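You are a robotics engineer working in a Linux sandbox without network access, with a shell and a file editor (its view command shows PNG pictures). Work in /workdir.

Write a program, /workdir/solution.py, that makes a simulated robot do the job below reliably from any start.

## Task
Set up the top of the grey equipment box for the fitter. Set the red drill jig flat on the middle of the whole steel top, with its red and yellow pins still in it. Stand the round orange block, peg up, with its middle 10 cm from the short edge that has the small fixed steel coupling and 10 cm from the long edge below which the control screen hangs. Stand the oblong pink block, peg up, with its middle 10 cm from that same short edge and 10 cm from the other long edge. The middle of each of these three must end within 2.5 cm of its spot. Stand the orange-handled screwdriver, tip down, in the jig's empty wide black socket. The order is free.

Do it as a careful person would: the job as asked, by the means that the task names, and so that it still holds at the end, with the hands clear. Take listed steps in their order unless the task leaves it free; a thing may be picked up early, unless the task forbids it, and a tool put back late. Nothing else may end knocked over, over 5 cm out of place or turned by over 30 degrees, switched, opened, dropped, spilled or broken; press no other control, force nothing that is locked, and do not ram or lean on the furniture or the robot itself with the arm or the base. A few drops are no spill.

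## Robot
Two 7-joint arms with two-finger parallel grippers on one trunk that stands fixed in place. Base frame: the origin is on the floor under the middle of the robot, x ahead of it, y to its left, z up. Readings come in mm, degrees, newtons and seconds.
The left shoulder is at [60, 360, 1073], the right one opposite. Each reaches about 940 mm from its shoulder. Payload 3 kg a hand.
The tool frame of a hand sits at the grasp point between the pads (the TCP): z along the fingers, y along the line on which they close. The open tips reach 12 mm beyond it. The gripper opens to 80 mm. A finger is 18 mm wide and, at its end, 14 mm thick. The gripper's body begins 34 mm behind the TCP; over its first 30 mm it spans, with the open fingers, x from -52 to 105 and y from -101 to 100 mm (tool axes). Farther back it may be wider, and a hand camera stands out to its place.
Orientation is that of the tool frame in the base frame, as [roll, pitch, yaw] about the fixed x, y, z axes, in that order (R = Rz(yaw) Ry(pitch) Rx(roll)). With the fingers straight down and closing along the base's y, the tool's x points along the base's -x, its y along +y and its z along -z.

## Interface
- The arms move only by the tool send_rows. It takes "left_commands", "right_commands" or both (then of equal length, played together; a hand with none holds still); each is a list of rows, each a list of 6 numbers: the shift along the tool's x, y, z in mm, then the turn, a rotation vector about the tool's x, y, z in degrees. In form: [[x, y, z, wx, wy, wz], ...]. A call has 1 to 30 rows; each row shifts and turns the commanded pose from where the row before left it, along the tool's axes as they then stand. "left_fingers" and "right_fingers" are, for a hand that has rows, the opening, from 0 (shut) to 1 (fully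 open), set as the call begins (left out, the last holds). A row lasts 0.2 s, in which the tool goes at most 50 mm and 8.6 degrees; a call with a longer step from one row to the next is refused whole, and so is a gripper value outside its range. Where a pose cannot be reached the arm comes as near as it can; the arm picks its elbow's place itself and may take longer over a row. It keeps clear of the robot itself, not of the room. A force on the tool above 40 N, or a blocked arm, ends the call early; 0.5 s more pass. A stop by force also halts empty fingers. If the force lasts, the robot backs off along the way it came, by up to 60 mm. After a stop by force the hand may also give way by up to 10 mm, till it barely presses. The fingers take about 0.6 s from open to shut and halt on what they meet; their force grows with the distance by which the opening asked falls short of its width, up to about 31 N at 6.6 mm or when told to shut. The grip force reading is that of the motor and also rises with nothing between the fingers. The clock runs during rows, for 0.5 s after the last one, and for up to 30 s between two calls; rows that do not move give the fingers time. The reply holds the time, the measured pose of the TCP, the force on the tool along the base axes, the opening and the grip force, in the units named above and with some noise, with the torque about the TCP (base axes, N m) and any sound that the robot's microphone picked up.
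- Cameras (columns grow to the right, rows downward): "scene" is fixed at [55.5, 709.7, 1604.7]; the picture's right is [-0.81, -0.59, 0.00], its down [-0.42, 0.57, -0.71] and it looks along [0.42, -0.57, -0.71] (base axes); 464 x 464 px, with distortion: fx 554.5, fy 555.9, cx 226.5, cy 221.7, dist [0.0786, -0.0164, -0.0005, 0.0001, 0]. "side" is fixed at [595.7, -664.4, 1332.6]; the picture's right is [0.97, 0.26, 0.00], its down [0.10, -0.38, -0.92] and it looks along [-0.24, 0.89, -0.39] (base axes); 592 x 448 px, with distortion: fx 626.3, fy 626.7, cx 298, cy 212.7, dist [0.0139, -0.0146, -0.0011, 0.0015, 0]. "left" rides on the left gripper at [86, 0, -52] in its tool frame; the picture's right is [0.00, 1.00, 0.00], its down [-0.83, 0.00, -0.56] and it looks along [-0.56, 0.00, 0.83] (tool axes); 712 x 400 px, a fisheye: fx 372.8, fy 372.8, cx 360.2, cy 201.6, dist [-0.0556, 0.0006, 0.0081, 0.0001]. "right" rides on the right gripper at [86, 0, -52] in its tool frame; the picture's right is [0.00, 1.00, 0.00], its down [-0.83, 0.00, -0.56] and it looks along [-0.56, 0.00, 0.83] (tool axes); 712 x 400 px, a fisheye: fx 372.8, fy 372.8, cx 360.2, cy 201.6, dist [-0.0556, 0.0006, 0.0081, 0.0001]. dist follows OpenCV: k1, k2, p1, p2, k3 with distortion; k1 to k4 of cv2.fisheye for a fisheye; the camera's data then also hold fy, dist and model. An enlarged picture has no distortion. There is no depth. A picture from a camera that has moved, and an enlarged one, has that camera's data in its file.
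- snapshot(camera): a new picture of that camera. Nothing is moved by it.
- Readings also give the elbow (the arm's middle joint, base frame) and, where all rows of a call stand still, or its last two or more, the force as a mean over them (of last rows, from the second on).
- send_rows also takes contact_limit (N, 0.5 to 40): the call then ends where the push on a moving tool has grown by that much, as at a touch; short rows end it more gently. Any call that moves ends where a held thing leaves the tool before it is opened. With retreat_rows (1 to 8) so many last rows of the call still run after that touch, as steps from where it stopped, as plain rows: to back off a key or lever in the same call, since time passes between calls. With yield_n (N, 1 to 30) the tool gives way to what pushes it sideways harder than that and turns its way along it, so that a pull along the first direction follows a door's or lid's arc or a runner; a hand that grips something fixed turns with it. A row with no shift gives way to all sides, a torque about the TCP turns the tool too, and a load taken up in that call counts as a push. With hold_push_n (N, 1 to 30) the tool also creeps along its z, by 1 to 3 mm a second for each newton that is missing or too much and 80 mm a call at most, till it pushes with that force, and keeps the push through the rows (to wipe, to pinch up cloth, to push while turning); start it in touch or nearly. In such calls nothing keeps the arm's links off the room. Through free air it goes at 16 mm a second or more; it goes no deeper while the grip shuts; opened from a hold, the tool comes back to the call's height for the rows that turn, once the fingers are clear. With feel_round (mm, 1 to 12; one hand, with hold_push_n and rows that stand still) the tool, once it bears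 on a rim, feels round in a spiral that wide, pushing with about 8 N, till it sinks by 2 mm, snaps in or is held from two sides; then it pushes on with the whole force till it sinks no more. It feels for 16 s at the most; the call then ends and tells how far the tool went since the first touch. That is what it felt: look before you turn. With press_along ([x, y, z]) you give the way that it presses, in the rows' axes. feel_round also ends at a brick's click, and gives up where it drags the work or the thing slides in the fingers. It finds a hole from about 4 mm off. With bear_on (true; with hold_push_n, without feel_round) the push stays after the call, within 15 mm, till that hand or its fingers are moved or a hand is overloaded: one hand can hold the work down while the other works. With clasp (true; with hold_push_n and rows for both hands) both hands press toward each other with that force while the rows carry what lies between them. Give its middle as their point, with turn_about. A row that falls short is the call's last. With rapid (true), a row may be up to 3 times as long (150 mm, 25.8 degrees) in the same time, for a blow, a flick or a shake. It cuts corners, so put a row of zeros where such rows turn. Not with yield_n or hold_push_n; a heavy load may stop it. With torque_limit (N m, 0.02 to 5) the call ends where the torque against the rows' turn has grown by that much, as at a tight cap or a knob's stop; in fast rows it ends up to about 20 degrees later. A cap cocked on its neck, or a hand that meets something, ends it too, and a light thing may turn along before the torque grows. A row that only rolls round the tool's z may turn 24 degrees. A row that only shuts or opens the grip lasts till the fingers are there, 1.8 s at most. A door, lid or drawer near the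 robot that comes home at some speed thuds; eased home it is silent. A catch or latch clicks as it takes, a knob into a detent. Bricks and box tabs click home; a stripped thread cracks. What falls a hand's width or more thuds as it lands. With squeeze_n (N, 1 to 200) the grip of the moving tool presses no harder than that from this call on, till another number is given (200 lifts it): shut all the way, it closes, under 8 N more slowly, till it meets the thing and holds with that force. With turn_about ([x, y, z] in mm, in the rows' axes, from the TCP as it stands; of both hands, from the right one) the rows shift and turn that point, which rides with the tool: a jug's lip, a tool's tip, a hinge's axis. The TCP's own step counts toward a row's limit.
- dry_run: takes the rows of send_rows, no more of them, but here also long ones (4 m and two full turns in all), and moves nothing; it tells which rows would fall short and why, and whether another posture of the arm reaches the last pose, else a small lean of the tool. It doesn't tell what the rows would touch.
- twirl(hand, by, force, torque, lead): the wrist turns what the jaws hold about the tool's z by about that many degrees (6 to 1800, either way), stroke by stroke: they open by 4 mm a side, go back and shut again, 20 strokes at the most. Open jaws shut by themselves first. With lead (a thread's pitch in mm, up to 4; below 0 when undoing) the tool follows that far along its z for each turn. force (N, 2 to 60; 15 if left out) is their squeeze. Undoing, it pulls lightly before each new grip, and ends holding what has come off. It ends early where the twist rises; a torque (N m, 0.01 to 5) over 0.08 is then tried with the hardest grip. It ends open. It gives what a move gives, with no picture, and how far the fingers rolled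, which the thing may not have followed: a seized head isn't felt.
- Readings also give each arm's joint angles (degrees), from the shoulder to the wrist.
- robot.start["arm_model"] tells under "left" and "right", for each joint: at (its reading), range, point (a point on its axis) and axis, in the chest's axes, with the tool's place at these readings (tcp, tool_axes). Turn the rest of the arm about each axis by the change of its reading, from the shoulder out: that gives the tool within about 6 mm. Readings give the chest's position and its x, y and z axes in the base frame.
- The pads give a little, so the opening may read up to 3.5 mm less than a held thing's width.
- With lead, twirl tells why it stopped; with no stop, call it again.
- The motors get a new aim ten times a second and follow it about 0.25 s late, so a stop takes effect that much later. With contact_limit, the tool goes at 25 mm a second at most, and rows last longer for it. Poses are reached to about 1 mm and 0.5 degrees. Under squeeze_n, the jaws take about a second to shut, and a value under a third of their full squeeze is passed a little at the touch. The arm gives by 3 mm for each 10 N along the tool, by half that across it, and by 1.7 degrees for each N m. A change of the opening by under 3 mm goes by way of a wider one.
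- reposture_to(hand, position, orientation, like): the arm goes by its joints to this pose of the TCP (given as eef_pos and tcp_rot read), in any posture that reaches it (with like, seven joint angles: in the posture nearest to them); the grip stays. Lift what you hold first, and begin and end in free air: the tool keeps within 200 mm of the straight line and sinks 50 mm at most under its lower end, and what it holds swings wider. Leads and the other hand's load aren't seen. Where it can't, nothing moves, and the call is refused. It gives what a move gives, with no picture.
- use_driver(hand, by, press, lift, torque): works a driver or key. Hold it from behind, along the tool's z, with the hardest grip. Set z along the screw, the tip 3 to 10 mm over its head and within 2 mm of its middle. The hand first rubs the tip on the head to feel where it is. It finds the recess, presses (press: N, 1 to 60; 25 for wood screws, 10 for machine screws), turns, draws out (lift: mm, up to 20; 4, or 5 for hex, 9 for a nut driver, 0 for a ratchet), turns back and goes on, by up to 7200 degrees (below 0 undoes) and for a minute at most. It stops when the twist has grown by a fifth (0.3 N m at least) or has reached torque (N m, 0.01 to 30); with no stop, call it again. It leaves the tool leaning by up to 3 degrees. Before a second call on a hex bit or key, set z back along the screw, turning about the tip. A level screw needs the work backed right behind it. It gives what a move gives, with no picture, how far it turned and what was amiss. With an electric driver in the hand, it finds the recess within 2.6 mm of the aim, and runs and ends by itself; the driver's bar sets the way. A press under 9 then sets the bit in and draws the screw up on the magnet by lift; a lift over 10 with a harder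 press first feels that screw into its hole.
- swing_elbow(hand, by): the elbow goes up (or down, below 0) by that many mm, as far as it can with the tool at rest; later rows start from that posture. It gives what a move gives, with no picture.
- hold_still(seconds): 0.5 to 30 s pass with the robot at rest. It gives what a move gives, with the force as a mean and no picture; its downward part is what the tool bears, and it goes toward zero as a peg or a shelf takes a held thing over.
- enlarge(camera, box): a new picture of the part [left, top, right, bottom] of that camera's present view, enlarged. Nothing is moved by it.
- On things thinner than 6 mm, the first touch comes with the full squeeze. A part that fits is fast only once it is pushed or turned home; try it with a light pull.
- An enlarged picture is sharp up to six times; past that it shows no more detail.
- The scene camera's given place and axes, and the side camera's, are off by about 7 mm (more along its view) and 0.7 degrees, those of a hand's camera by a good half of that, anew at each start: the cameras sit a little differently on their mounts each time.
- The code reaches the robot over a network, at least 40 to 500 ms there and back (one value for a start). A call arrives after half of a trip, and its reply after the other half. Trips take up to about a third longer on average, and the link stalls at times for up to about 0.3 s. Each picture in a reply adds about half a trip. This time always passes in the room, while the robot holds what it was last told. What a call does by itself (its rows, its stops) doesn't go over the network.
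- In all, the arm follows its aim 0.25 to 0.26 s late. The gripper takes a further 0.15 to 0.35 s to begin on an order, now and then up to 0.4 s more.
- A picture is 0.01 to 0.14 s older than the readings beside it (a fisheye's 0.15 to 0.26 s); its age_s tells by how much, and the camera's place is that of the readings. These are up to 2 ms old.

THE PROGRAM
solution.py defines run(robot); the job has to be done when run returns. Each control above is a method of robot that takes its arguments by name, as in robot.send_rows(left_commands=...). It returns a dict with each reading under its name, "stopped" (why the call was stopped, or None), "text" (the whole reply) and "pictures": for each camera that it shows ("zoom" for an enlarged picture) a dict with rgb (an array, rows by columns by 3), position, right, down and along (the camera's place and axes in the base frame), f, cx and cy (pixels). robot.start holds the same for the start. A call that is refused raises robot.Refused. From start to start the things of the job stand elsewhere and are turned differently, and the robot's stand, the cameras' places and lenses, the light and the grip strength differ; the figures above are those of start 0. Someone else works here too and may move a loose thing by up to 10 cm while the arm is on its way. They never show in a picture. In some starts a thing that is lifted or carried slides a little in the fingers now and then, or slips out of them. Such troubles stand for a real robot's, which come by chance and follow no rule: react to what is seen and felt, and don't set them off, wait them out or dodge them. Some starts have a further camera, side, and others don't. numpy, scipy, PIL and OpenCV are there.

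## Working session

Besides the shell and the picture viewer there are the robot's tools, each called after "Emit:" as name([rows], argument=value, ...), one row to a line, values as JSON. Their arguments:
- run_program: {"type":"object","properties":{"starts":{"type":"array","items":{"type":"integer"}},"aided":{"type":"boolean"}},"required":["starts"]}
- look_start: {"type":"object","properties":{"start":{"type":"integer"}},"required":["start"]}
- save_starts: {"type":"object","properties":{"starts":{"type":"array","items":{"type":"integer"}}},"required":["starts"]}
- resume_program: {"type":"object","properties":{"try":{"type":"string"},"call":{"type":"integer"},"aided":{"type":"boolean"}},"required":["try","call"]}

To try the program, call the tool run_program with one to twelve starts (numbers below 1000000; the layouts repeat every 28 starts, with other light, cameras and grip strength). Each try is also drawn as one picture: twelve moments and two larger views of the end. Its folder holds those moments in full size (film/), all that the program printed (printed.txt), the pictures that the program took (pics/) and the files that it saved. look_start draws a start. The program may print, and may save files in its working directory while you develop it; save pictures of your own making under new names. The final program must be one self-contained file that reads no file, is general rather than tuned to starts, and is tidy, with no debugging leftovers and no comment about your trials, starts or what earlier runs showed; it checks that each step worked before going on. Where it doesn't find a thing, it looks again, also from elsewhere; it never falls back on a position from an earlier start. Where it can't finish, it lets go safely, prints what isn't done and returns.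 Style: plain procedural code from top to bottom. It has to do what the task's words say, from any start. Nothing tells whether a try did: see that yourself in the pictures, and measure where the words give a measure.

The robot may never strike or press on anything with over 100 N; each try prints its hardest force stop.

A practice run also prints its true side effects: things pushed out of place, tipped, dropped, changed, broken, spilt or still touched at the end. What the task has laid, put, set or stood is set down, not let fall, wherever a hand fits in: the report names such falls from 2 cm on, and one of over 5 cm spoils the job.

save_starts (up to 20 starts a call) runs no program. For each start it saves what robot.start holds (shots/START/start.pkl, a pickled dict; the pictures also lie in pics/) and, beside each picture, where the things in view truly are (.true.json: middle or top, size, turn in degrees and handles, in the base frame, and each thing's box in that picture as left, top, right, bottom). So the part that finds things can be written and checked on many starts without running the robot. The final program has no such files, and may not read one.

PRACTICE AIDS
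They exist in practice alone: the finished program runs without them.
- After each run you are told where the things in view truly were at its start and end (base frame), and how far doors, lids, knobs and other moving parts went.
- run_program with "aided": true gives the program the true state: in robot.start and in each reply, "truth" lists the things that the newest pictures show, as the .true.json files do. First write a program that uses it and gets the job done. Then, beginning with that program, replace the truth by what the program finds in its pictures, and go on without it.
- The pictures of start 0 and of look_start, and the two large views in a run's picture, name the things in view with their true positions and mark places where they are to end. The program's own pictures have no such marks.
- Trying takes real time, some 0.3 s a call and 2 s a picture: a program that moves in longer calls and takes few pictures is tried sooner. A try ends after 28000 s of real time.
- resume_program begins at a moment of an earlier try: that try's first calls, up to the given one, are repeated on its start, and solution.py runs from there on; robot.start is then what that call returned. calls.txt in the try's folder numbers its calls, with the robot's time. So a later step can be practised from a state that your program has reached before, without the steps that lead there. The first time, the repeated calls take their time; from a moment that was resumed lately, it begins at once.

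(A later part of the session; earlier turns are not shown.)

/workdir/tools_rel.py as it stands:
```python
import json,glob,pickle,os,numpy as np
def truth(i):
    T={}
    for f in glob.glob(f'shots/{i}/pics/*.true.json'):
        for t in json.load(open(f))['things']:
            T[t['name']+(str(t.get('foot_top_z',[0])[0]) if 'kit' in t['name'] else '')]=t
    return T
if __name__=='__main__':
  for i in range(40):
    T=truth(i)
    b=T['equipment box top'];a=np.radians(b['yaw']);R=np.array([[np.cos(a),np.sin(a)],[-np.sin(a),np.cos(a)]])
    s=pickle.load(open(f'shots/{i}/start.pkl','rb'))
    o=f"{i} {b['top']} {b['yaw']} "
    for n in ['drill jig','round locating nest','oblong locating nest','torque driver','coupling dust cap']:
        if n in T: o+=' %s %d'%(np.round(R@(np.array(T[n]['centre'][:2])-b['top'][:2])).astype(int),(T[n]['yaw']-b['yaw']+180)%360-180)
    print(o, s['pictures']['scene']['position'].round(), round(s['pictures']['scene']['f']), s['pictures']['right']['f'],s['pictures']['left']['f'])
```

View /workdir/v/s17.png

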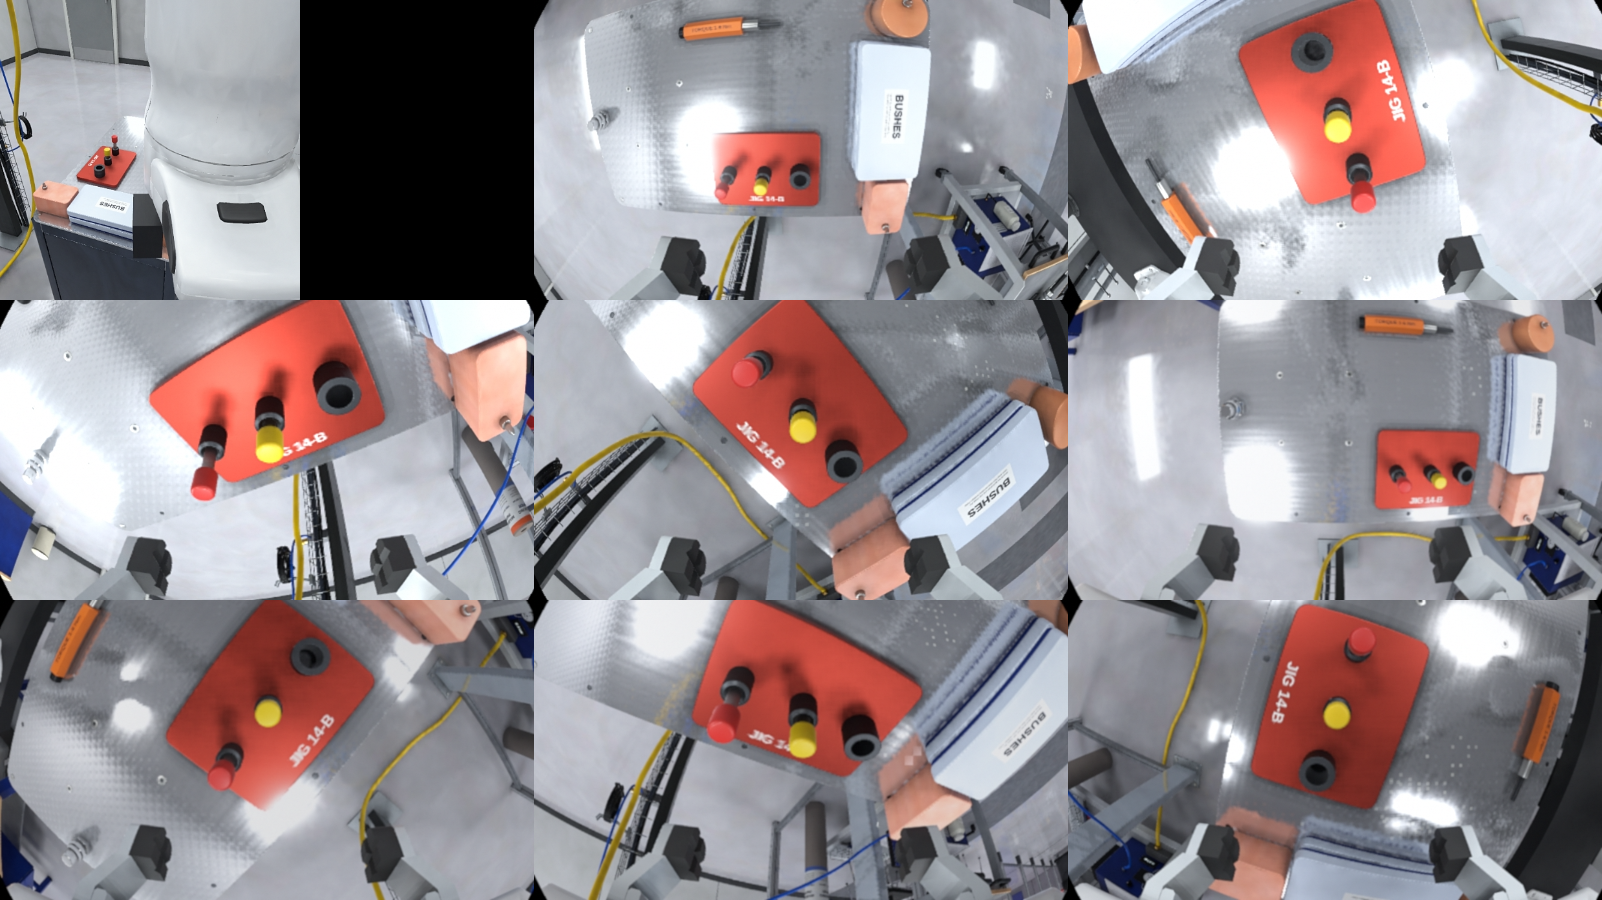

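View /workdir/v/s23.png

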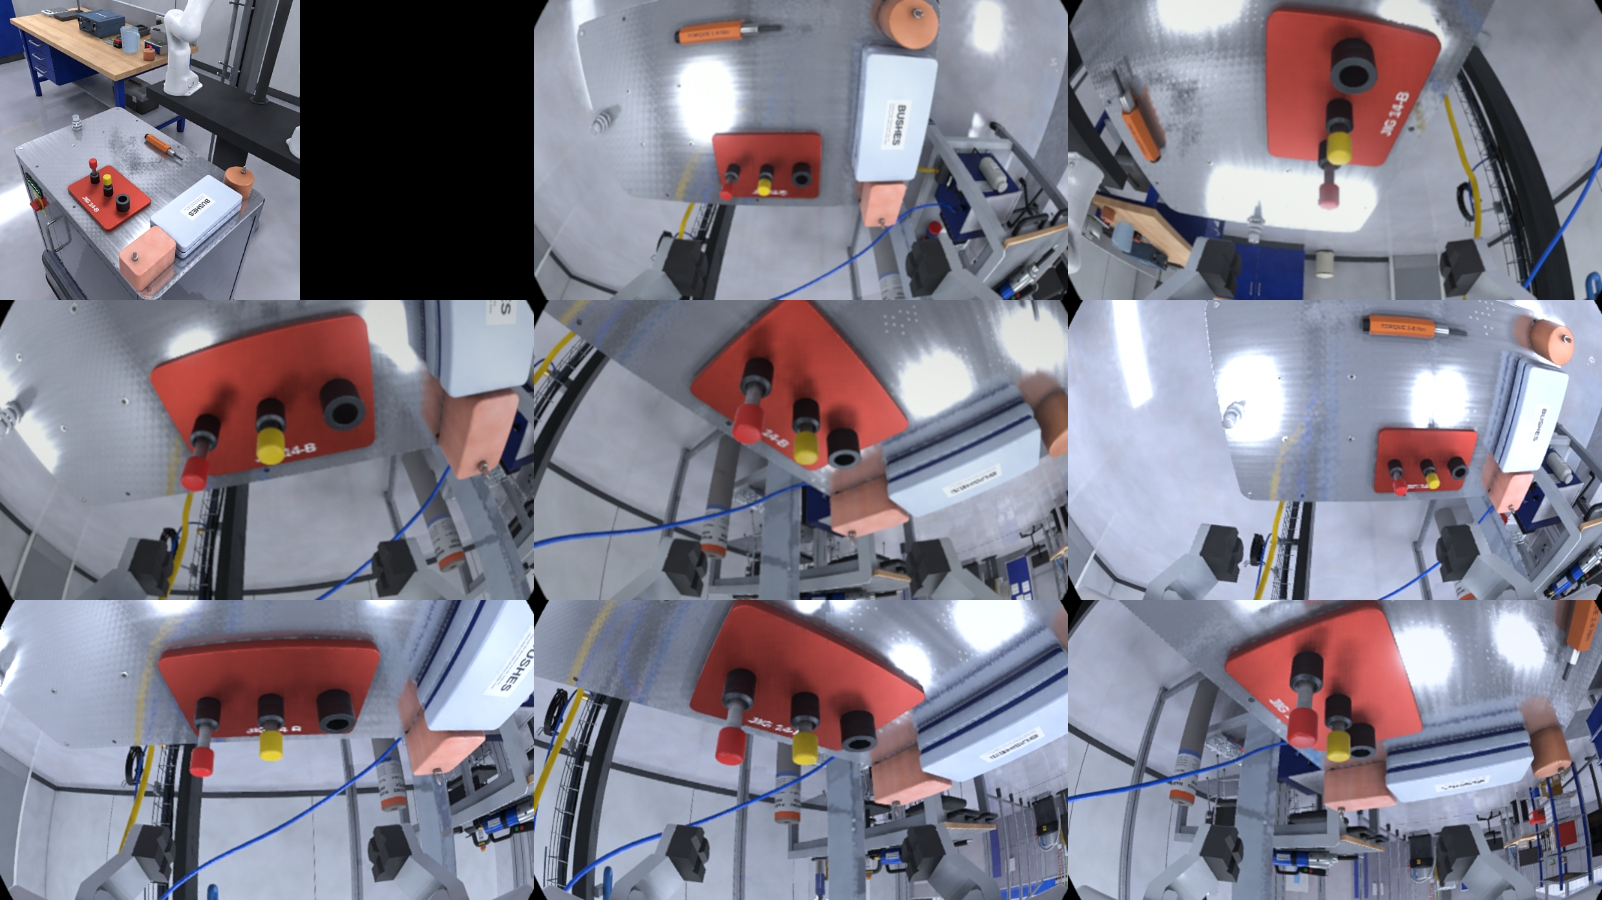

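```bash
mkdir -p /workdir/src; cd /workdir; cat > src/a_shapes.py <<'E'
"""Set up the top of the equipment box: drill jig, round block, oblong block and screwdriver.

The cameras find the things by colour and fit their known shapes to the edges in the pictures. Each
thing is looked at again just before it is gripped, carried low round the others, set down by touch
and checked. Lengths are in mm, angles in degrees; a pose is a 4 x 4 matrix in the base frame.
"""
import itertools

import cv2
import numpy as np
from scipy.sparse import coo_matrix, csgraph
from scipy.spatial import ConvexHull, cKDTree
from scipy.spatial.transform import Rotation

HANDS = ("left", "right")
JOB = ("round", "jig", "oblong", "driver")
TITLES = {"round": "round block", "jig": "drill jig", "oblong": "oblong block", "driver": "screwdriver"}

# The steel top. In its frame the coupling is at the -y end, which puts the screen below the -x edge.
TOP_WIDTH, TOP_LENGTH, TOP_CORNER, TOP_HEIGHT = 450.0, 688.0, 40.0, 866.0
COUPLING = np.array([-4.0, 39.0 - TOP_LENGTH / 2, 0.0])
FROM_EDGE = 100.0
SPOTS = {"jig": (0.0, 0.0, 0.0),
         "round": (FROM_EDGE - TOP_WIDTH / 2, FROM_EDGE - TOP_LENGTH / 2, 0.0),
         "oblong": (TOP_WIDTH / 2 - FROM_EDGE, FROM_EDGE - TOP_LENGTH / 2, 0.0)}

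# Points in the frames of the jig and of the screwdriver, whose y runs from mid-handle to the tip.
SOCKET_FLOOR, SOCKET_RIM = np.array([0.0, 65.0, 1.0]), np.array([0.0, 65.0, 42.5])
TIP = np.array([0.0, 109.8, 0.0])
HANDLE_RADIUS = 13.0


# ---------------------------------------------------------------- geometry

def frame(place=(0, 0, 0), spin=(0, 0, 0)):
    """Pose from a place and a rotation vector; either may be a stack."""
    place, spin = np.broadcast_arrays(np.asarray(place, float), np.asarray(spin, float))
    pose = np.tile(np.eye(4), place.shape[:-1] + (1, 1))
    pose[..., :3, :3] = Rotation.from_rotvec(np.radians(spin.reshape(-1, 3))).as_matrix().reshape(place.shape + (3,))
    pose[..., :3, 3] = place
    return pose


def spin_of(pose):
    rotations = Rotation.from_matrix(pose[..., :3, :3].reshape(-1, 3, 3))
    return rotations.as_rotvec(degrees=True).reshape(pose.shape[:-2] + (3,))


def azimuth(direction):
    return np.degrees(np.arctan2(direction[..., 1], direction[..., 0]))


def upward(amount):
    return np.multiply.outer(amount, [0.0, 0.0, 1.0])


def placed(pose, points):
    """Points of a frame (or of each of a stack of frames) in the base frame."""
    points = np.asarray(points, float)
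    origin = pose[..., :3, 3] if points.ndim == 1 else pose[..., None, :3, 3]
    return points @ np.swapaxes(pose[..., :3, :3], -1, -2) + origin


def moved(pose, shift=(0, 0, 0), spin=(0, 0, 0)):
    """A pose shifted along the base axes and turned about its own origin."""
    origin = pose[..., :3, 3]
    return frame(origin + shift, spin) @ frame(-origin) @ pose


def difference(first, last):
    return last[..., :3, 3] - first[..., :3, 3], spin_of(last @ np.linalg.inv(first))


def between(first, last, share):
    shift, spin = difference(first, last)
    return moved(first, shift * share, spin * share)


def hand_down(heading, tilt):
    """Tool axes with the fingers down, leaning by tilt towards heading and closing across it."""
    return frame(spin=upward(heading)) @ frame(spin=np.multiply.outer(180.0 - np.asarray(tilt), [0, 1, 0]))


def outline(width, length, corner):
    angle = np.radians(np.linspace(0, 90, 7))
    quarter = np.c_[width / 2 - corner + corner * np.cos(angle), length / 2 - corner + corner * np.sin(angle)]
    return np.vstack([quarter, quarter[::-1] * [-1, 1], -quarter, quarter[::-1] * [1, -1]])


def solid(corners, rounding, cue):
    """A convex part. Its cue is the mix of red, green and blue that drops off at its outline."""
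    low, high = corners.min(0), corners.max(0)
    return {"corners": corners, "planes": np.unique(ConvexHull(corners).equations.round(4), axis=0),
            "middle": (low + high) / 2, "half": (high - low) / 2, "rounding": rounding, "cue": cue}


def slab(width, length, corner, low, high, cue=None, bevel=0.5, at=(0, 0)):
    levels = (low, 0), (high - bevel, 0), (high - 0.3 * bevel, 0.3 * bevel), (high, bevel)
    rings = [np.insert(outline(width - 2 * inset, length - 2 * inset, corner - inset) + at, 2, z, axis=1)
             for z, inset in levels]
    return solid(np.vstack(rings), corner, cue)


def post(diameter, low, high, cue=None, bevel=0.5, at=(0, 0)):
    return slab(diameter, diameter, diameter / 2, low, high, cue, bevel, at)


def rod(diameter, start, end, cue=None, sides=16):
    angle = np.arange(sides) * 2 * np.pi / sides
    ring = np.c_[np.cos(angle), np.sin(angle)] * diameter / 2
    return solid(np.vstack([np.insert(ring, 1, y, axis=1) for y in (start, end)]), 0.0, cue)


def pad(side):
    ring = outline(18.9, 40.0, 6.0) - [0, 8.1]
    ring[:, 1] = np.maximum(ring[:, 1], -5.3)
    return solid(np.vstack([np.insert(ring, 1, side * y, axis=1) for y in (40.0, 48.6)]), 0.0, BLACK)


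WARM, DARK = np.array([1.0, -0.3, -0.7]), np.array([-1.0, 0.0, 0.0])
PALE, BLACK = np.array([-0.6, 0.0, 1.0]), np.full(3, -1 / 3)

# The part that the fingers hold comes first. Pegs are given at every place where they may stand.
SHAPES = {
    "jig": [post(26.6, 12.3, 38.5, DARK), slab(149, 199.5, 12.4, 0, 12.3, WARM, 1.5),
            post(36.7, 12.3, 42.5, DARK, at=(0, 65)), post(26.6, 12.3, 38.5, DARK, at=(0, -65)),
            post(25, 42, 75), post(27, 42, 91, at=(0, -65))],
    "round": [post(76.3, 0, 60.2, WARM, 2), post(44, 59, 83)],
    "oblong": [slab(114.2, 70, 12, 0, 60.2, WARM, 2), post(16, 59, 83, at=(40, 0)), post(16, 59, 83, at=(-40, 0))],
    "driver": [rod(29.8, -49.2, 49.2, WARM, 6), rod(21, -59.2, -49.2, DARK), rod(18, 49.2, 75.2),
               rod(6.8, 75.2, TIP[1], DARK)],
    "packs": [slab(229, 114, 12, 0, 49), slab(227, 112, 12, 49, 53, PALE, 2)],
    "coupling": [post(44, 0, 53)],
    "pads": [pad(1), pad(-1)],
}


def shell(lower, upper, spacing):
    """Points on the surface of a tapered box; each end is (x from, x to, y from, y to, z)."""
    lower, upper = np.array(lower, float), np.array(upper, float)
    sizes = np.abs([upper[1] - upper[0], upper[3] - upper[2], upper[4] - lower[4]])
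    grid = np.array(list(itertools.product(*(np.linspace(0, 1, int(size / spacing) + 2) for size in sizes))))
    x, y, z = grid[(grid % 1 == 0).any(1)].T
    ends = lower + np.outer(z, upper - lower)
    return np.c_[ends[:, 0] + x * (ends[:, 1] - ends[:, 0]), ends[:, 2] + y * (ends[:, 3] - ends[:, 2]), ends[:, 4]]


def finger_points(opening):
    finger = np.vstack([shell((-3.5, 3.5, 0, 14, 12), (-8.5, 8.5, 0, 14, 9), 12),
                        shell((-9.5, 9.5, 0, 15, 5), (-10.5, 10.5, 0, 27, -34), 12)]) + [0, opening / 2, 0]
    return np.vstack([finger, finger * [1, -1, 1]])


# The rest of a hand, in the tool frame: body, side box, camera, camera stalk and wrist.
HAND_POINTS = np.vstack([shell((-20, 20, -102, 102, -34), (-30, 30, -102, 102, -110), 16),
                         shell((-52, -28, -20, 20, -40), (-52, -28, -20, 20, -80), 16),
                         shell((70, 106, -17, 17, -47), (70, 106, -17, 17, -84), 19),
                         shell((30, 70, -8, 8, -70), (30, 70, -8, 8, -95), 26),
                         shell((-48, 48, -70, 70, -115), (-48, 48, -48, 48, -260), 40)])
PAD_MIDDLE = 3.3


def thing_points(name):
    """Points along the lengthwise edges of a thing's parts."""
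    points = []
    for part in SHAPES[name]:
        corners = part["corners"] - part["middle"]
        if name == "driver":
            points += [corners * [1, share, 1] + part["middle"] for share in (0, 0.5, 1)]
        else:
            ring = corners[:28]
            points += [(ring + (np.roll(ring, 1, 0) - ring) * share) * [1, 1, level] + part["middle"]
                       for share in np.arange(8) / 8 for level in (-1, 0, 1)]
    points = np.vstack(points)
    return points[np.unique(np.round(points / 9), axis=0, return_index=True)[1]]


def clearance(poses, points, skip=None, far=40.0):
    """Least distance from each set of points to the things (below 0 inside one), at most far."""
    flat = points.reshape(-1, 3)
    least = np.full(len(flat), far)
    for name, pose in poses.items():
        corners = placed(pose, np.vstack([part["corners"] for part in SHAPES[name]]))
        near = np.flatnonzero(flat[:, 2] < corners[:, 2].max() + far)
        for axis in (0, 1):
            along = flat[near, axis]
            near = near[(along > corners[:, axis].min() - far) & (along < corners[:, axis].max() + far)]
        local = placed(np.linalg.inv(pose), flat[near])
        for part in SHAPES[name]:
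            if part is not skip:
                x, y, z = (np.abs(local - part["middle"]) - part["half"] + np.multiply(part["rounding"], [1, 1, 0])).T
                side = box_distance(x, y) - part["rounding"]
                least[near] = np.minimum(least[near], box_distance(side, z))
    return least.reshape(points.shape[:-1]).min(-1)


def box_distance(first, second):
    return np.hypot(np.maximum(first, 0), np.maximum(second, 0)) + np.minimum(np.maximum(first, second), 0)


def inside_top(top, points):
    """How far points lie inside the rim of the top."""
    local = np.abs(placed(np.linalg.inv(top), points))
    return np.minimum(TOP_WIDTH / 2 - local[..., 0], TOP_LENGTH / 2 - local[..., 1])

E
cat > src/b_arms.py <<'E'

# ---------------------------------------------------------------- arm geometry

EASY_JOINTS = np.array([0.0, 0.0, 0.0, 100.0, 0.0, 75.0, -45.0])


def read_arm(start, hand):
    model = start["arm_model"][hand]
    chest, axes = np.array(start["chest position"], float), np.array(start["chest axes"], float)
    axis = np.array(model["axis"], float) @ axes
    axis /= np.linalg.norm(axis, axis=1, keepdims=True)
    tool = frame(chest + np.array(model["tcp"], float) @ axes)
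    tool[:3, :3] = (np.array(model["tool_axes"], float) @ axes).T
    return {"at": np.array(model["at"], float), "range": np.array(model["range"], float), "tool": tool,
            "point": chest + np.array(model["point"], float) @ axes, "axis": axis}


def forward(arm, joints):
    """Tool poses, and a point on each joint's axis with that axis, for a stack of joint angles."""
    chain = np.tile(np.eye(4), (len(joints), 1, 1))
    points, axes = [], []
    for point, axis, angle in zip(arm["point"], arm["axis"], np.radians(joints - arm["at"]).T):
        points.append(placed(chain, point))
        axes.append(chain[:, :3, :3] @ axis)
        twist = np.zeros((4, 4))
        twist[:3] = np.c_[np.cross(np.eye(3), axis), np.cross(point, axis)]
        angle = angle[:, None, None]
        chain = chain @ (np.eye(4) + np.sin(angle) * twist + (1 - np.cos(angle)) * (twist @ twist))
    return chain @ arm["tool"], np.stack(points, 1), np.stack(axes, 1)


def inverse(arm, tools, seeds=None, steps=30):
    """Joint angles for a stack of tool poses, and the angle left to the nearest limit (-1: out of reach)."""
    low, high = arm["range"][:, 0] + 2, arm["range"][:, 1] - 2
    low[3] = 30
    if seeds is None:
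        bearing, sense = azimuth(tools[:, :3, 3] - arm["point"][0]), np.sign(arm["axis"][0][2])
        seeds = np.tile(EASY_JOINTS, (len(tools), 1))
        seeds[:, 0] = sense * bearing
        seeds[:, 6] = (sense * (bearing + 90 - azimuth(tools[:, :3, 1])) + 225) % 360 - 225
    joints = np.array(np.broadcast_to(seeds, (len(tools), 7)))
    for step in range(steps + 1):
        reached, points, axes = forward(arm, joints)
        error = np.hstack([(tools - reached)[:, :3, 3] / 300, np.radians(spin_of(tools @ reached.swapaxes(1, 2) * 1))])
        if step == steps:
            break
        rates = np.concatenate([np.cross(axes, reached[:, None, :3, 3] - points) / 300, axes], 2)
        jacobian = rates.swapaxes(1, 2)
        wish = (EASY_JOINTS - joints) * [0.05, 0.02, 0.2, 0, 0.03, 0, 0]
        wish = np.radians(wish + 0.5 * (np.clip(joints, low + 25, high - 25) - joints))[..., None] * (step < steps - 5)
        change = rates @ np.linalg.solve(jacobian @ rates + 1e-3 * np.eye(6), error[..., None] - jacobian @ wish)
        change = np.degrees(wish + change)[..., 0]
        joints = np.clip(joints + change / np.maximum(1, np.abs(change).max(1, keepdims=True) / 20), low, high)
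    room = np.minimum(joints - low, high - joints).min(1)
    return joints, np.where(np.abs(error).max(1) < 0.003, room, -1.0)


def tool_pose(world, hand):
    reading = world["reading"]
    turn = Rotation.from_euler("xyz", reading[hand + "_tcp_rot"], degrees=True)
    return frame(reading[hand + "_eef_pos"], turn.as_rotvec(degrees=True))


def robot_balls(world):
    """Centres and radii of balls that cover both arms as they stand."""
    balls = []
    for hand in HANDS:
        reading, tool = world["reading"], tool_pose(world, hand)
        points = forward(world["arms"][hand], np.array([reading[hand + "_joint angles"]], float))[1][0]
        chain = [points[1], points[3], points[5], placed(tool, [0, 0, -230]), placed(tool, [0, 0, -160])]
        limbs = np.vstack([np.linspace(first, last, 8) for first, last in zip(chain, chain[1:])])
        fingers = placed(tool, finger_points(reading[hand + "_width"]))
        for centres, radius in (limbs, 68), (placed(tool, HAND_POINTS), 12), (fingers, 6):
            balls.append(np.insert(centres, 3, radius, axis=1))
    return np.vstack(balls)

E
cat > src/c_vision.py <<'E'

# ---------------------------------------------------------------- pictures

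def make_view(world, camera, picture):
    """A picture with its camera's data and, for each pixel, how far away the robot blocks the view."""
    view = {key: value for key, value in picture.items() if key != "rgb"}
    view.update(camera=camera, image=np.asarray(picture["rgb"], np.float32), frame=frame(picture["position"]))
    view["frame"][:3, :3] = np.column_stack([picture["right"], picture["down"], picture["along"]])
    view["blocked"] = np.full(view["image"].shape[:2], 1e4, np.float32)
    view["tool"] = tool_pose(world, camera) if camera in HANDS else None
    balls = robot_balls(world)
    local = placed(np.linalg.inv(camera_pose(world, view)), balls[:, :3])
    distances, pixels = np.linalg.norm(local, axis=1), project(world, view, balls[:, :3])
    for index in np.argsort(-distances):
        if local[index, 2] > 30 + balls[index, 3] and np.abs(pixels[index]).max() < 5e3:
            radius = view["f"] * balls[index, 3] / distances[index]
            cv2.circle(view["blocked"], tuple(map(int, pixels[index])), int(radius) + 1, distances[index], -1)
    return view


def camera_pose(world, view):
    return view["frame"] @ frame(*np.split(world["mounts"][view["camera"]], 2))


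def project(world, view, points):
    pose = camera_pose(world, view)
    local = (points - pose[:3, 3]) @ pose[:3, :3]
    flat = local[..., :2] / np.maximum(local[..., 2:], 1e-3)
    radius = np.maximum(np.hypot(flat[..., :1], flat[..., 1:]), 1e-9)
    dist, usable = view.get("dist"), radius < 3.0
    if dist is not None and view.get("model") == "fisheye":
        angle = np.arctan(radius)
        flat = flat * (angle * np.polyval([*dist[3::-1], 1], angle ** 2) / radius)
    elif dist is not None:
        usable, skew = radius < 1.1, np.array([dist[3], dist[2]])
        scale = np.polyval([dist[4], dist[1], dist[0], 1], radius ** 2) + 2 * (flat @ skew)[..., None]
        flat = flat * scale + radius ** 2 * skew
    return np.where(usable, flat * [view["f"], view.get("fy", view["f"])] + [view["cx"], view["cy"]], -1e4)


def sample(image, pixels, mode=cv2.INTER_LINEAR):
    return cv2.remap(image, pixels.astype(np.float32), None, mode, borderMode=cv2.BORDER_REPLICATE)


def in_sight(view, points, pixels):
    """Which of a grid of points are in the picture and not behind the robot."""
    rows, columns = view["blocked"].shape
    inside = (pixels.min(-1) > 5) & (pixels[..., 0] < columns - 6) & (pixels[..., 1] < rows - 6)
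    distance = np.linalg.norm(points - view["position"], axis=-1)
    return inside & (sample(view["blocked"], pixels, cv2.INTER_NEAREST) > distance)


def behind(origin, points, part, pose):
    """Which points a part hides from origin."""
    normals = part["planes"][:, :3] @ pose[:3, :3].T
    height = normals @ (origin - pose[:3, 3]) + part["planes"][:, 3]
    slope = (points - origin) @ normals.T + 1e-9
    crossing = -height / slope
    return np.where(slope < 0, crossing, 0).max(1) < np.where(slope > 0, crossing, 1).min(1)


# ---------------------------------------------------------------- fitting shapes to edges

def silhouette(view, camera, part, pose):
    """Points on the outline of a part as a camera sees it, with the directions outward and along."""
    corners = placed(pose, part["corners"])
    local = (corners - camera[:3, 3]) @ camera[:3, :3]
    if local[:, 2].min() < 15:
        return None
    order = cv2.convexHull((local[:, :2] / local[:, 2:]).astype(np.float32), returnPoints=False)[:, 0]
    ring = corners[np.append(order, order[0])]
    run = np.r_[0, np.cumsum(np.linalg.norm(np.diff(ring, axis=0), axis=1))]
    count = int(np.clip(run[-1] * view["f"] / np.linalg.norm(local.mean(0)) / 4, 8, 200))
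    at = (np.arange(count) + 0.5) * run[-1] / count
    side = np.searchsorted(run, at) - 1
    along = (ring[side + 1] - ring[side]) / np.diff(run)[side, None]
    points = ring[side] + along * (at - run[side])[:, None]
    outward = np.cross(along, points - camera[:3, 3])
    outward /= np.linalg.norm(outward, axis=1, keepdims=True)
    return points, outward * np.sign(((points - corners.mean(0)) * outward).sum(1, keepdims=True)), along


def find_edges(world, view, poses, name, reach):
    """A row for each visible outline point: place, outward, offset of the edge seen, pixels per mm, weight."""
    camera, found = camera_pose(world, view), [np.zeros((0, 9))]
    for part in SHAPES[name]:
        edge = None if part["cue"] is None else silhouette(view, camera, part, poses[name])
        if edge is None:
            continue
        points, outward, along = edge
        pixels, ahead, beyond = project(world, view, np.stack([points, points + 0.1 * along, points + 0.1 * outward]))
        keep = in_sight(view, points[None], pixels[None])[0] & (points[:, 2] > world["height"] + 3)
        for other, pose in poses.items():
            for blocker in SHAPES[other]:
                if blocker is not part and keep.any():
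                    keep[keep] = ~behind(camera[:3, 3], points[keep] + outward[keep], blocker, pose)
        if not keep.any():
            continue
        points, outward, pixels, ahead, beyond = (rows[keep] for rows in (points, outward, pixels, ahead, beyond))
        normal = (ahead - pixels)[:, ::-1] * [1, -1]
        normal /= np.maximum(np.linalg.norm(normal, axis=1, keepdims=True), 1e-9)
        scale = 10 * ((beyond - pixels) * normal).sum(1)
        normal, scale = normal * np.sign(scale)[:, None], np.maximum(np.abs(scale), 1e-6)
        half = int(np.clip(reach * np.median(scale), 3, 60) * 2)
        steps = np.arange(-half - 4, half + 5) * 0.5
        profile = sample(view["image"], pixels[:, None] + steps[:, None] * normal[:, None]) @ part["cue"]
        drop = sum(profile[:, 3 - k:-3 - k] - profile[:, 3 + k:len(steps) - 3 + k] for k in (1, 2, 3)) / 3
        peaks = drop[:, 1:-1] * (drop[:, 1:-1] >= np.maximum(drop[:, :-2], drop[:, 2:]))
        best = 1 + np.argmax(peaks * (1 - 0.3 * (steps[4:-4] / steps[-5]) ** 2), 1)
        before, peak, after = (drop[np.arange(len(best)), best + k] for k in (-1, 0, 1))
        offset = steps[3 + best] + np.clip((after - before) / np.maximum(2 * peak - before - after, 1e-6), -2, 2) / 4
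        weight = np.clip((peak - 8) / 25, 0, 1) * (peak >= np.maximum(before, after))
        found.append(np.c_[points, outward, offset / scale, scale, weight])
    return np.vstack(found)


# What a fit may change: shift along x, y, z and turn about them.
FLAT, FREE, SHIFT_ONLY = (1, 1, 0, 0, 0, 1), (1, 1, 1, 1, 1, 1), (1, 1, 1, 0, 0, 0)
MOUNT_DOUBT = {"left": (4, 0.4), "right": (4, 0.4), "scene": (8, 0.7), "side": (8, 0.7)}


def fit(world, views, poses, names, reaches, freedom=FLAT, cameras=()):
    """Move the named poses onto the edges seen; with cameras, also their mounts and the top's height.

    Returns for each name how many outline points have an edge on them, and how many are in sight.
    """
    size = 6 * (len(names) + len(cameras)) + 1
    stiffness = np.concatenate([np.tile([0.05, 0.05, 0.05, 0.02, 0.02, 0.02], len(names)),
                                *(5 / np.repeat(MOUNT_DOUBT[camera], 3) ** 2 for camera in cameras), [0.05]])
    for reach in reaches:
        edges, slopes, owners = [], [], []
        for view, (index, name) in itertools.product(views, enumerate(names)):
            edge = find_edges(world, view, poses, name, reach)
            points, outward, slope = edge[:, :3], edge[:, 3:6], np.zeros((len(edge), size))
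            lever = np.radians(np.cross(points - poses[name][:3, 3], outward))
            slope[:, 6 * index:6 * index + 6] = np.c_[outward, lever] * freedom
            if view["camera"] in cameras:
                at, camera = 6 * (len(names) + cameras.index(view["camera"])), camera_pose(world, view)
                lever = np.radians(np.cross(points - camera[:3, 3], outward))
                slope[:, at:at + 6] = -np.c_[outward @ camera[:3, :3], lever @ camera[:3, :3]]
                slope[:, -1] = outward[:, 2]
            edges.append(edge)
            slopes.append(slope)
            owners += [index] * len(edge)
        slopes, (offsets, scales, weights) = np.vstack(slopes), np.vstack(edges)[:, 6:].T
        pull = -stiffness * np.concatenate([np.zeros(6 * len(names)), *(world["mounts"][c] for c in cameras), [0]])
        noise, step = np.hypot(0.25, 0.5 / scales), np.zeros(size)
        for softness in (1.0, 0.5, 0.25, 0.12, 0.12):
            misfit = (offsets - slopes @ step) / np.maximum(1.5 * noise, softness * reach)
            weighted = slopes.T * weights / (noise * (1 + misfit ** 2)) ** 2
            step = np.linalg.solve(weighted @ slopes + np.diag(stiffness), weighted @ offsets + pull)
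        changes = step[:-1].reshape(-1, 6)
        world["height"] += step[-1]
        for name, change in zip(names, changes):
            poses[name] = moved(poses[name], change[:3] + upward(step[-1]), change[3:])
        for camera, change in zip(cameras, changes[len(names):]):
            world["mounts"][camera] = world["mounts"][camera] + change
    on_edge = (weights > 0.2) & (np.abs(offsets - slopes @ step) < 1.2 + 1 / scales)
    return {name: (on_edge[np.equal(owners, index)].sum(), owners.count(index)) for index, name in enumerate(names)}


# ---------------------------------------------------------------- searching

# Usual value and spread of warmth, (red - blue) / red, and of hue, (green - blue) / (red - blue).
COLOURS = {"jig": (0.58, 0.18, 0.11, 0.10), "round": (0.47, 0.13, 0.35, 0.10),
           "oblong": (0.35, 0.13, 0.28, 0.10), "driver": (0.62, 0.22, 0.34, 0.10)}
# Width, length, corner radius and height of the face that shows a thing's colour from above.
FACES = {"jig": (149, 199, 12, 12), "oblong": (114, 70, 12, 60), "round": (76, 76, 38, 60),
         "driver": (26, 98, 2, 18), "packs": (229, 114, 12, 53)}
CELL = 5.0


def likeness(view, name):
    """How well each pixel has the colour of a thing, from 0 to 1."""
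    if name not in view:
        image = cv2.blur(view["image"], (2, 2))
        some = image[::4, ::4].reshape(-1, 3)
        level = some.mean(1)
        grey = np.vstack([some[(level > 60) & (level < 220) & (np.ptp(some, axis=1) < 0.3 * level)], [128] * 3])
        red, green, blue = np.moveaxis(image / np.median(grey / grey.mean(1, keepdims=True), 0), 2, 0)
        warmth, hue = (red - blue) / (red + 15), (green - blue) / np.maximum(red - blue, 1)
        for thing, (usual_warmth, warmth_spread, usual_hue, hue_spread) in COLOURS.items():
            distance = ((warmth - usual_warmth) / warmth_spread) ** 2 + ((hue - usual_hue) / hue_spread) ** 2
            view[thing] = np.float32(np.exp(-distance / 2) * (warmth > 0.12))
        view["packs"] = np.float32(np.clip((image @ PALE) / np.median(grey @ PALE) - 1, 0, 0.5) * 2)
    return view[name]


def ground_grid(middle, half, z, cell):
    line = np.arange(-half, half + 1, cell)
    return np.stack(np.broadcast_arrays(middle[0] + line[:, None], middle[1] + line, z), -1)


def stamp(width, length, corner, yaw, half):
    corners = placed(frame(spin=upward(yaw)), np.insert(outline(width, length, corner), 2, 0, axis=1))
    mask = np.zeros((2 * half + 1, 2 * half + 1), np.uint8)
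    cv2.fillConvexPoly(mask, np.int32((corners[:, 1::-1] / CELL + half) * 16), 255, cv2.LINE_AA, 4)
    return np.float32(mask) / 255


def search_thing(world, views, name, middle, half):
    """Poses in which a thing's face, lying flat near middle, best covers its colour."""
    width, length, corner, z = FACES[name]
    grid = ground_grid(middle, half, world["height"] + z, CELL)
    total, seen = np.zeros((2, *grid.shape[:2]), np.float32)
    for view in views:
        pixels = project(world, view, grid)
        sight = in_sight(view, grid, pixels)
        total += sample(likeness(view, name), pixels) * sight
        seen += sight
    evidence = total / (seen + 0.3)
    if "top" in world:
        evidence[inside_top(world["top"], grid) < -30] = 0
    for other in ("round", "oblong"):
        if other != name and other in world["poses"] and other not in world["unsure"]:
            local = np.abs(placed(np.linalg.inv(world["poses"][other]), grid))
            evidence[(local[..., :2] < SHAPES[other][0]["half"][:2]).all(-1)] = 0
    size, matches = int(np.hypot(width, length) / 2 / CELL) + 5, []
    for yaw in range(0, 1 if name == "round" else 180, 6):
        face = stamp(width, length, corner, yaw, size)
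        ring = stamp(width + 30, length + 30, corner + 15, yaw, size) - face
        score = cv2.filter2D(evidence, -1, face / face.sum() - 0.7 * ring / ring.sum(), borderType=cv2.BORDER_CONSTANT)
        matches.append((score.max(), yaw, grid.reshape(-1, 3)[score.argmax()]))
    score, yaw, place = max(matches, key=lambda match: match[0])
    place = place + upward((HANDLE_RADIUS if name == "driver" else 0) - z)
    flips = (0, 180) if name in ("jig", "driver") else (0,)
    return [frame(place, upward(yaw + flip)) for flip in flips if score > 0.08]


def edge_field(world, views, grid, blur):
    """Edges that the views agree on in the plane of a grid, as complex numbers of twice their angle."""
    total, seen = np.zeros(grid.shape[:2], complex), np.zeros(grid.shape[:2])
    for view in views:
        pixels = project(world, view, grid)
        grey = sample(cv2.GaussianBlur(view["image"].mean(2), (0, 0), blur), pixels)
        grey = np.log(cv2.GaussianBlur(grey, (0, 0), 0.8) + 30)
        slope = cv2.Sobel(grey, -1, 0, 1) + 1j * cv2.Sobel(grey, -1, 1, 0)
        sight = cv2.erode(np.uint8(in_sight(view, grid, pixels)), np.ones((5, 5)))
        total += sight * slope ** 2 / (np.abs(slope) ** 2 + 0.2 ** 2)
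        seen += sight
    return total / (seen + 1)


def search_top(world, views):
    """Pose of the outline of the top round the things found, and how well its weaker pair of sides shows."""
    ring = outline(TOP_WIDTH, TOP_LENGTH, TOP_CORNER) @ [1, 1j]
    ring = np.append(ring, ring[0])
    run = np.r_[0, np.cumsum(np.abs(np.diff(ring)))]
    rim = np.interp(np.linspace(0, run[-1], 560, endpoint=False), run, ring)
    across = -np.exp(2j * np.angle(np.roll(rim, -1) - np.roll(rim, 1)))

    places = np.array([world["poses"][name][:3, 3] for name in JOB if name in world["poses"]])
    grid = ground_grid(np.median(places, 0), 747.5, world["height"], CELL)
    spectrum, matches = np.fft.fft2(edge_field(world, views, grid, 1.0)), []
    for turn in np.exp(1j * np.radians(np.arange(0, 180, 2))):
        kernel = np.zeros(spectrum.shape, complex)
        cells = np.round(rim * turn / CELL)
        kernel[cells.real.astype(int), cells.imag.astype(int)] = across * turn ** 2
        score = np.fft.ifft2(spectrum * np.fft.fft2(kernel).conj()).real / np.count_nonzero(kernel)
        for place in places:
            local = ((place - grid)[..., :2] @ [1, 1j]) / turn
            score -= 0.1 * ((np.abs(local.real) > TOP_WIDTH / 2) | (np.abs(local.imag) > TOP_LENGTH / 2))
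        matches.append((score.max(), turn, grid.reshape(-1, 3)[score.argmax()]))
    _, rough_turn, middle = max(matches, key=lambda match: match[0])

    field = edge_field(world, views, ground_grid(middle, 450, world["height"], 2.0), 0.7)
    shifts, matches = (np.arange(-10, 11)[:, None] + 1j * np.arange(-10, 11)).ravel(), []
    for turn in rough_turn * np.exp(1j * np.radians(np.arange(-2, 2.1, 0.2))):
        cells = np.round((shifts[:, None] + rim * turn + 450 + 450j) / 2.0)
        match = (field[cells.real.astype(int), cells.imag.astype(int)] * np.conj(across * turn ** 2)).real
        best = match.mean(1).argmax()
        matches.append((match[best], turn, shifts[best]))
    match, turn, shift = max(matches, key=lambda match: match[0].mean())
    strength = min(match[across.real > 0.9].mean(), match[across.real < -0.9].mean())
    return frame(middle + [shift.real, shift.imag, 0], upward(np.angle(turn, deg=True))), strength


def coupling_contrast(world, views, top):
    """How much more rugged the pictures are at the coupling's place than on the steel beside it."""
    middle, ratios = placed(top, COUPLING), []
    if clearance({name: pose for name, pose in world["poses"].items() if name != "coupling"}, middle[None] + upward(20)) < 5:
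        return 0.0
    for view in views:
        grey, ruggedness = np.log(view["image"].mean(2) + 30), []
        for aside in (0, -70, 70):
            grid = ground_grid(placed(top, COUPLING + [aside, 15 * bool(aside), 0]), 14, world["height"] + 22 * (not aside), 2.0)
            pixels = project(world, view, grid)
            ruggedness.append(sample(grey, pixels).std() if in_sight(view, grid, pixels).all() else np.nan)
        if not np.isnan(ruggedness).any():
            ratios.append(ruggedness[0] / (min(ruggedness[1:]) + 0.01))
    return np.median(ratios) if ratios else 0.0

E
cat > dev/lib.py <<'E'
import pickle,sys,time,glob,os
for f in sorted(glob.glob('/workdir/src/*.py')): exec(compile(open(f).read(),f,'exec'))
np.set_printoptions(precision=2,suppress=True,linewidth=170)
sys.path.insert(0,'/workdir')
from tools_rel import truth
NM={'drill jig':'jig','round locating nest':'round','oblong locating nest':'oblong','torque driver':'driver','sealed kit pack':'packs'}
def true_poses(T):
    P={}
    for t in T:
        if t['name'] in NM:
            n=NM[t['name']];P[n]=frame([*t['centre'][:2],866.],[0,0,t['yaw']])
            if n=='driver':P[n]=P[n]@frame([0,-25.2,13])
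    top=P['jig']@frame([-110,-50,0])
    return P,top
def blank(st):
    return dict(reading=st,arms={h:read_arm(st,h) for h in HANDS},mounts={c:np.zeros(6) for c in MOUNT_DOUBT},height=866.,poses={},unsure=set(),offsets={h:np.eye(4) for h in HANDS})
def load(s):
    P=pickle.load(open(f'/workdir/data/v{s}.pkl','rb'));st=pickle.load(open(f'/workdir/shots/{s}/start.pkl','rb'));W=blank(st)
    lines=[l for l in open(f'/workdir/runs/006_start{s}/printed.txt') if l.startswith(('left','right'))]
    import re
    qs={h:[np.array(re.findall(r'\[(.*?)\]',l)[2].split(),float) for l in lines if l.startswith(h)] for h in HANDS}
    views=[];k={h:0 for h in HANDS}
    for i,p in enumerate(P):
        r=dict(st)
        if i>=4:
            for h in HANDS:
                if p['cam']==h:k[h]+=1
                q=qs[h][k[h] if p['cam']==h else 0];T=forward(W['arms'][h],q[None])[0][0]
                if p['cam']==h:
                    fr=lambda c:np.r_[np.c_[c['right'],c['down'],c['along'],c['position']],[[0,0,0,1]]]
                    W['reading']=st;T=fr(p['pic'])@np.linalg.inv(fr(st['pictures'][h]))@tool_pose(W,h)
                r[h+'_joint angles']=q;r[h+'_eef_pos']=T[:3,3];r[h+'_tcp_rot']=Rotation.from_matrix(T[:3,:3]).as_euler('xyz',degrees=True)
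        W['reading']=r;views.append(make_view(W,p['cam'],p['pic']))
    return (views,W,*true_poses(P[0]['read']['truth']))
def loadstart(s):
    st=pickle.load(open(f'/workdir/shots/{s}/start.pkl','rb'));W=blank(st)
    return ([make_view(W,c,p) for c,p in st['pictures'].items()],W,*true_poses(truth(s).values()))
def draw(W,v,poses,k=1.5,block=True):
    im=v['image'].copy()
    if block: im[v['blocked']<9e3]*=[.7,1,.7]
    im=cv2.resize(im.astype(np.uint8),None,fx=k,fy=k,interpolation=cv2.INTER_CUBIC)
    for n in poses:
        for e in find_edges(W,v,poses,n,2):
            p=(project(W,v,e[:3])+.5)*k-.5
            cv2.circle(im,tuple(int(x) for x in p),1,(0,255,0) if e[8]>.2 and abs(e[6])<1.2+1/e[7] else (0,0,255),-1)
    if 'top' in W:
        o=outline(450,688,40);o=np.vstack([np.linspace(a,b,max(2,int(np.linalg.norm(a-b)/15))) for a,b in zip(o,np.roll(o,1,0))])
        for p in (project(W,v,placed(W['top'],np.insert(o,2,0,axis=1)))+.5)*k-.5:cv2.circle(im,tuple(int(x) for x in p),1,(255,0,255),-1)
    return im
def sheet(ims,path,cols=2):
    h=max(i.shape[0] for i in ims);w=max(i.shape[1] for i in ims)
    ims=[np.pad(i,((0,h-i.shape[0]),(0,w-i.shape[1]),(0,0))) for i in ims]
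    while len(ims)%cols:ims.append(ims[0]*0)
    cv2.imwrite(path,np.vstack([np.hstack(ims[i:i+cols]) for i in range(0,len(ims),cols)])[...,::-1])
def err(a,b,sym=360):
    d=(a-b)[:3,3];y=(azimuth(a[:3,1])-azimuth(b[:3,1])+sym/2)%sym-sym/2
    return f'{np.linalg.norm(d[:2]):.1f}/{y:.1f}'
E
cat > dev/t1.py <<'E'
exec(open('dev/lib.py').read())
SYM=dict(jig=360,driver=360,oblong=180,packs=180,round=1e-6)
def find(W,views,n,mid,half,true):
    res=[]
    for seed in search_thing(W,views,n,mid,half):
        P={**W['poses'],n:seed};a,b=fit(W,views,P,[n],(12,8,4,2))[n];res.append((a/(b+10),P[n]))
    if not res:return f'{n} none | '
    res.sort(key=lambda r:-r[0]);W['poses'][n]=res[0][1]
    return f"{n} {' '.join('%.2f'%r[0] for r in res)} {err(res[0][1],true[n],SYM[n])} | "
for s in map(int,sys.argv[1:]):
    views,W,true,top=load(s);views=views[4:];t0=time.time();o=f'{s}: '
    for n in('jig','oblong','round','driver'):o+=find(W,views,n,[600,0] if n=='jig' else W['poses']['jig'][:3,3],700 if n=='jig' else 600,true)
    print(o,round(time.time()-t0,1));t0=time.time()
    r=fit(W,views,W['poses'],list(JOB),(10,6,3,2,1.5,1.5),cameras=list(MOUNT_DOUBT));o='   '
    for n in JOB:o+=f"{n} {r[n][0]/r[n][1]:.2f} {err(W['poses'][n],true[n],SYM[n])} | "
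    print(o,round(W['height'],1),round(time.time()-t0,1));t0=time.time()
    W['top'],st=search_top(W,views);t1=time.time()
    if (W['top'][:3,0]@top[:3,0])<0:W['top']=W['top']@frame(spin=[0,0,180])
    c=[coupling_contrast(W,views,W['top']@frame(spin=[0,0,a])) for a in(0,180)]
    print('   top',err(W['top'],top),round(st,2),round(t1-t0,1),find(W,views,'packs',W['top'][:3,3],420,true),np.array(c))
    W['poses'].pop('driver');find(W,views,'driver',W['top'][:3,3],420,true)
sheet([draw(W,views[i],W['poses'],1.2) for i in(0,1,2,3)],'v/a.png')
E
python dev/t1.py 0 1 6 11 21 23 31 17
```

```text
0: jig 0.37 0.37 3.8/-0.9 | oblong 0.55 4.3/1.2 | round 0.56 6.1/0.0 | driver 0.55 0.35 7.7/0.3 |  7.8
   round 0.90 0.6/-0.0 | jig 0.99 0.8/-0.1 | oblong 0.93 1.1/-0.2 | driver 0.91 1.2/0.0 |  866.4 1.7
   top 3.1/0.0 0.31 3.8 packs 0.77 2.7/0.9 |  [7.9  1.73]
1: jig 0.48 0.36 1.7/-0.2 | oblong 0.35 1.4/2.5 | round 0.58 10.3/-0.0 | driver 0.45 0.33 3.5/1.9 |  6.3
   round 0.93 0.4/-0.0 | jig 0.98 1.2/0.0 | oblong 0.87 1.4/-0.6 | driver 0.94 0.9/0.1 |  866.4 1.6
   top 2.6/0.0 0.31 3.9 packs 0.91 3.7/1.4 |  [6.57 1.61]
6: jig 0.70 0.51 0.9/-0.1 | oblong 0.57 5.7/-3.6 | round 0.60 1.9/0.0 | driver 0.63 0.44 1.1/-0.3 |  5.8
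   round 0.92 0.6/0.0 | jig 0.97 1.7/0.3 | oblong 0.87 1.2/-0.1 | driver 0.92 1.8/0.0 |  866.4 1.7
   top 2.9/0.0 0.26 3.8 packs 0.87 3.1/1.5 |  [6.72 0.87]
11: jig 0.35 0.28 3.0/0.1 | oblong 0.31 3.8/-0.3 | round 0.34 1.8/0.0 | driver 0.39 0.26 6.0/0.0 |  5.9
   round 0.83 2.6/0.0 | jig 0.90 1.0/0.3 | oblong 0.80 1.9/0.2 | driver 0.87 1.4/0.6 |  866.9 1.6
   top 3.6/0.0 0.31 3.9 packs 0.86 1.7/1.0 |  [8.68 2.42]
21: jig 0.60 0.47 2.1/0.4 | oblong 0.56 1.6/-1.2 | round 0.64 2.8/0.0 | driver 0.42 0.28 6.8/0.7 |  5.4
   round 0.91 1.8/-0.0 | jig 0.91 0.7/0.1 | oblong 0.89 0.7/0.3 | driver 0.92 1.2/0.2 |  867.2 1.4
   top 0.9/0.0 0.35 3.4 packs 0.85 1.1/1.4 |  [6.96 1.99]
23: jig 0.48 0.27 2.3/-0.2 | oblong 0.34 5.6/-3.2 | round 0.50 6.0/-0.0 | driver 0.47 0.29 2.2/3.3 |  5.9
   round 0.78 1.1/-0.0 | jig 0.94 0.4/0.0 | oblong 0.77 1.0/-0.2 | driver 0.86 0.3/0.1 |  863.9 1.4
   top 3.9/0.0 0.26 3.7 packs 0.78 3.0/1.4 |  [7.21 0.94]
31: jig 0.39 0.31 1.7/-0.8 | oblong 0.42 8.3/-2.4 | round 0.43 10.5/0.0 | driver 0.53 0.39 3.9/-1.5 |  5.9
   round 0.89 0.9/-0.0 | jig 0.91 0.7/-0.0 | oblong 0.88 0.8/-0.1 | driver 0.88 0.9/0.0 |  865.8 1.6
   top 3.3/0.0 0.35 3.2 packs 0.90 2.6/1.4 |  [8.17 1.67]
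17: jig 0.60 0.42 2.3/-0.4 | oblong 0.46 2.9/-1.3 | round 0.66 3.0/0.0 | driver 0.55 0.41 0.5/0.4 |  5.5
   round 0.91 1.6/0.0 | jig 0.98 0.5/0.1 | oblong 0.85 0.8/-0.2 | driver 0.93 0.6/0.1 |  865.9 1.5
   top 3.6/0.0 0.28 3.1 packs 0.77 2.8/1.2 |  [7.27 5.22]
```

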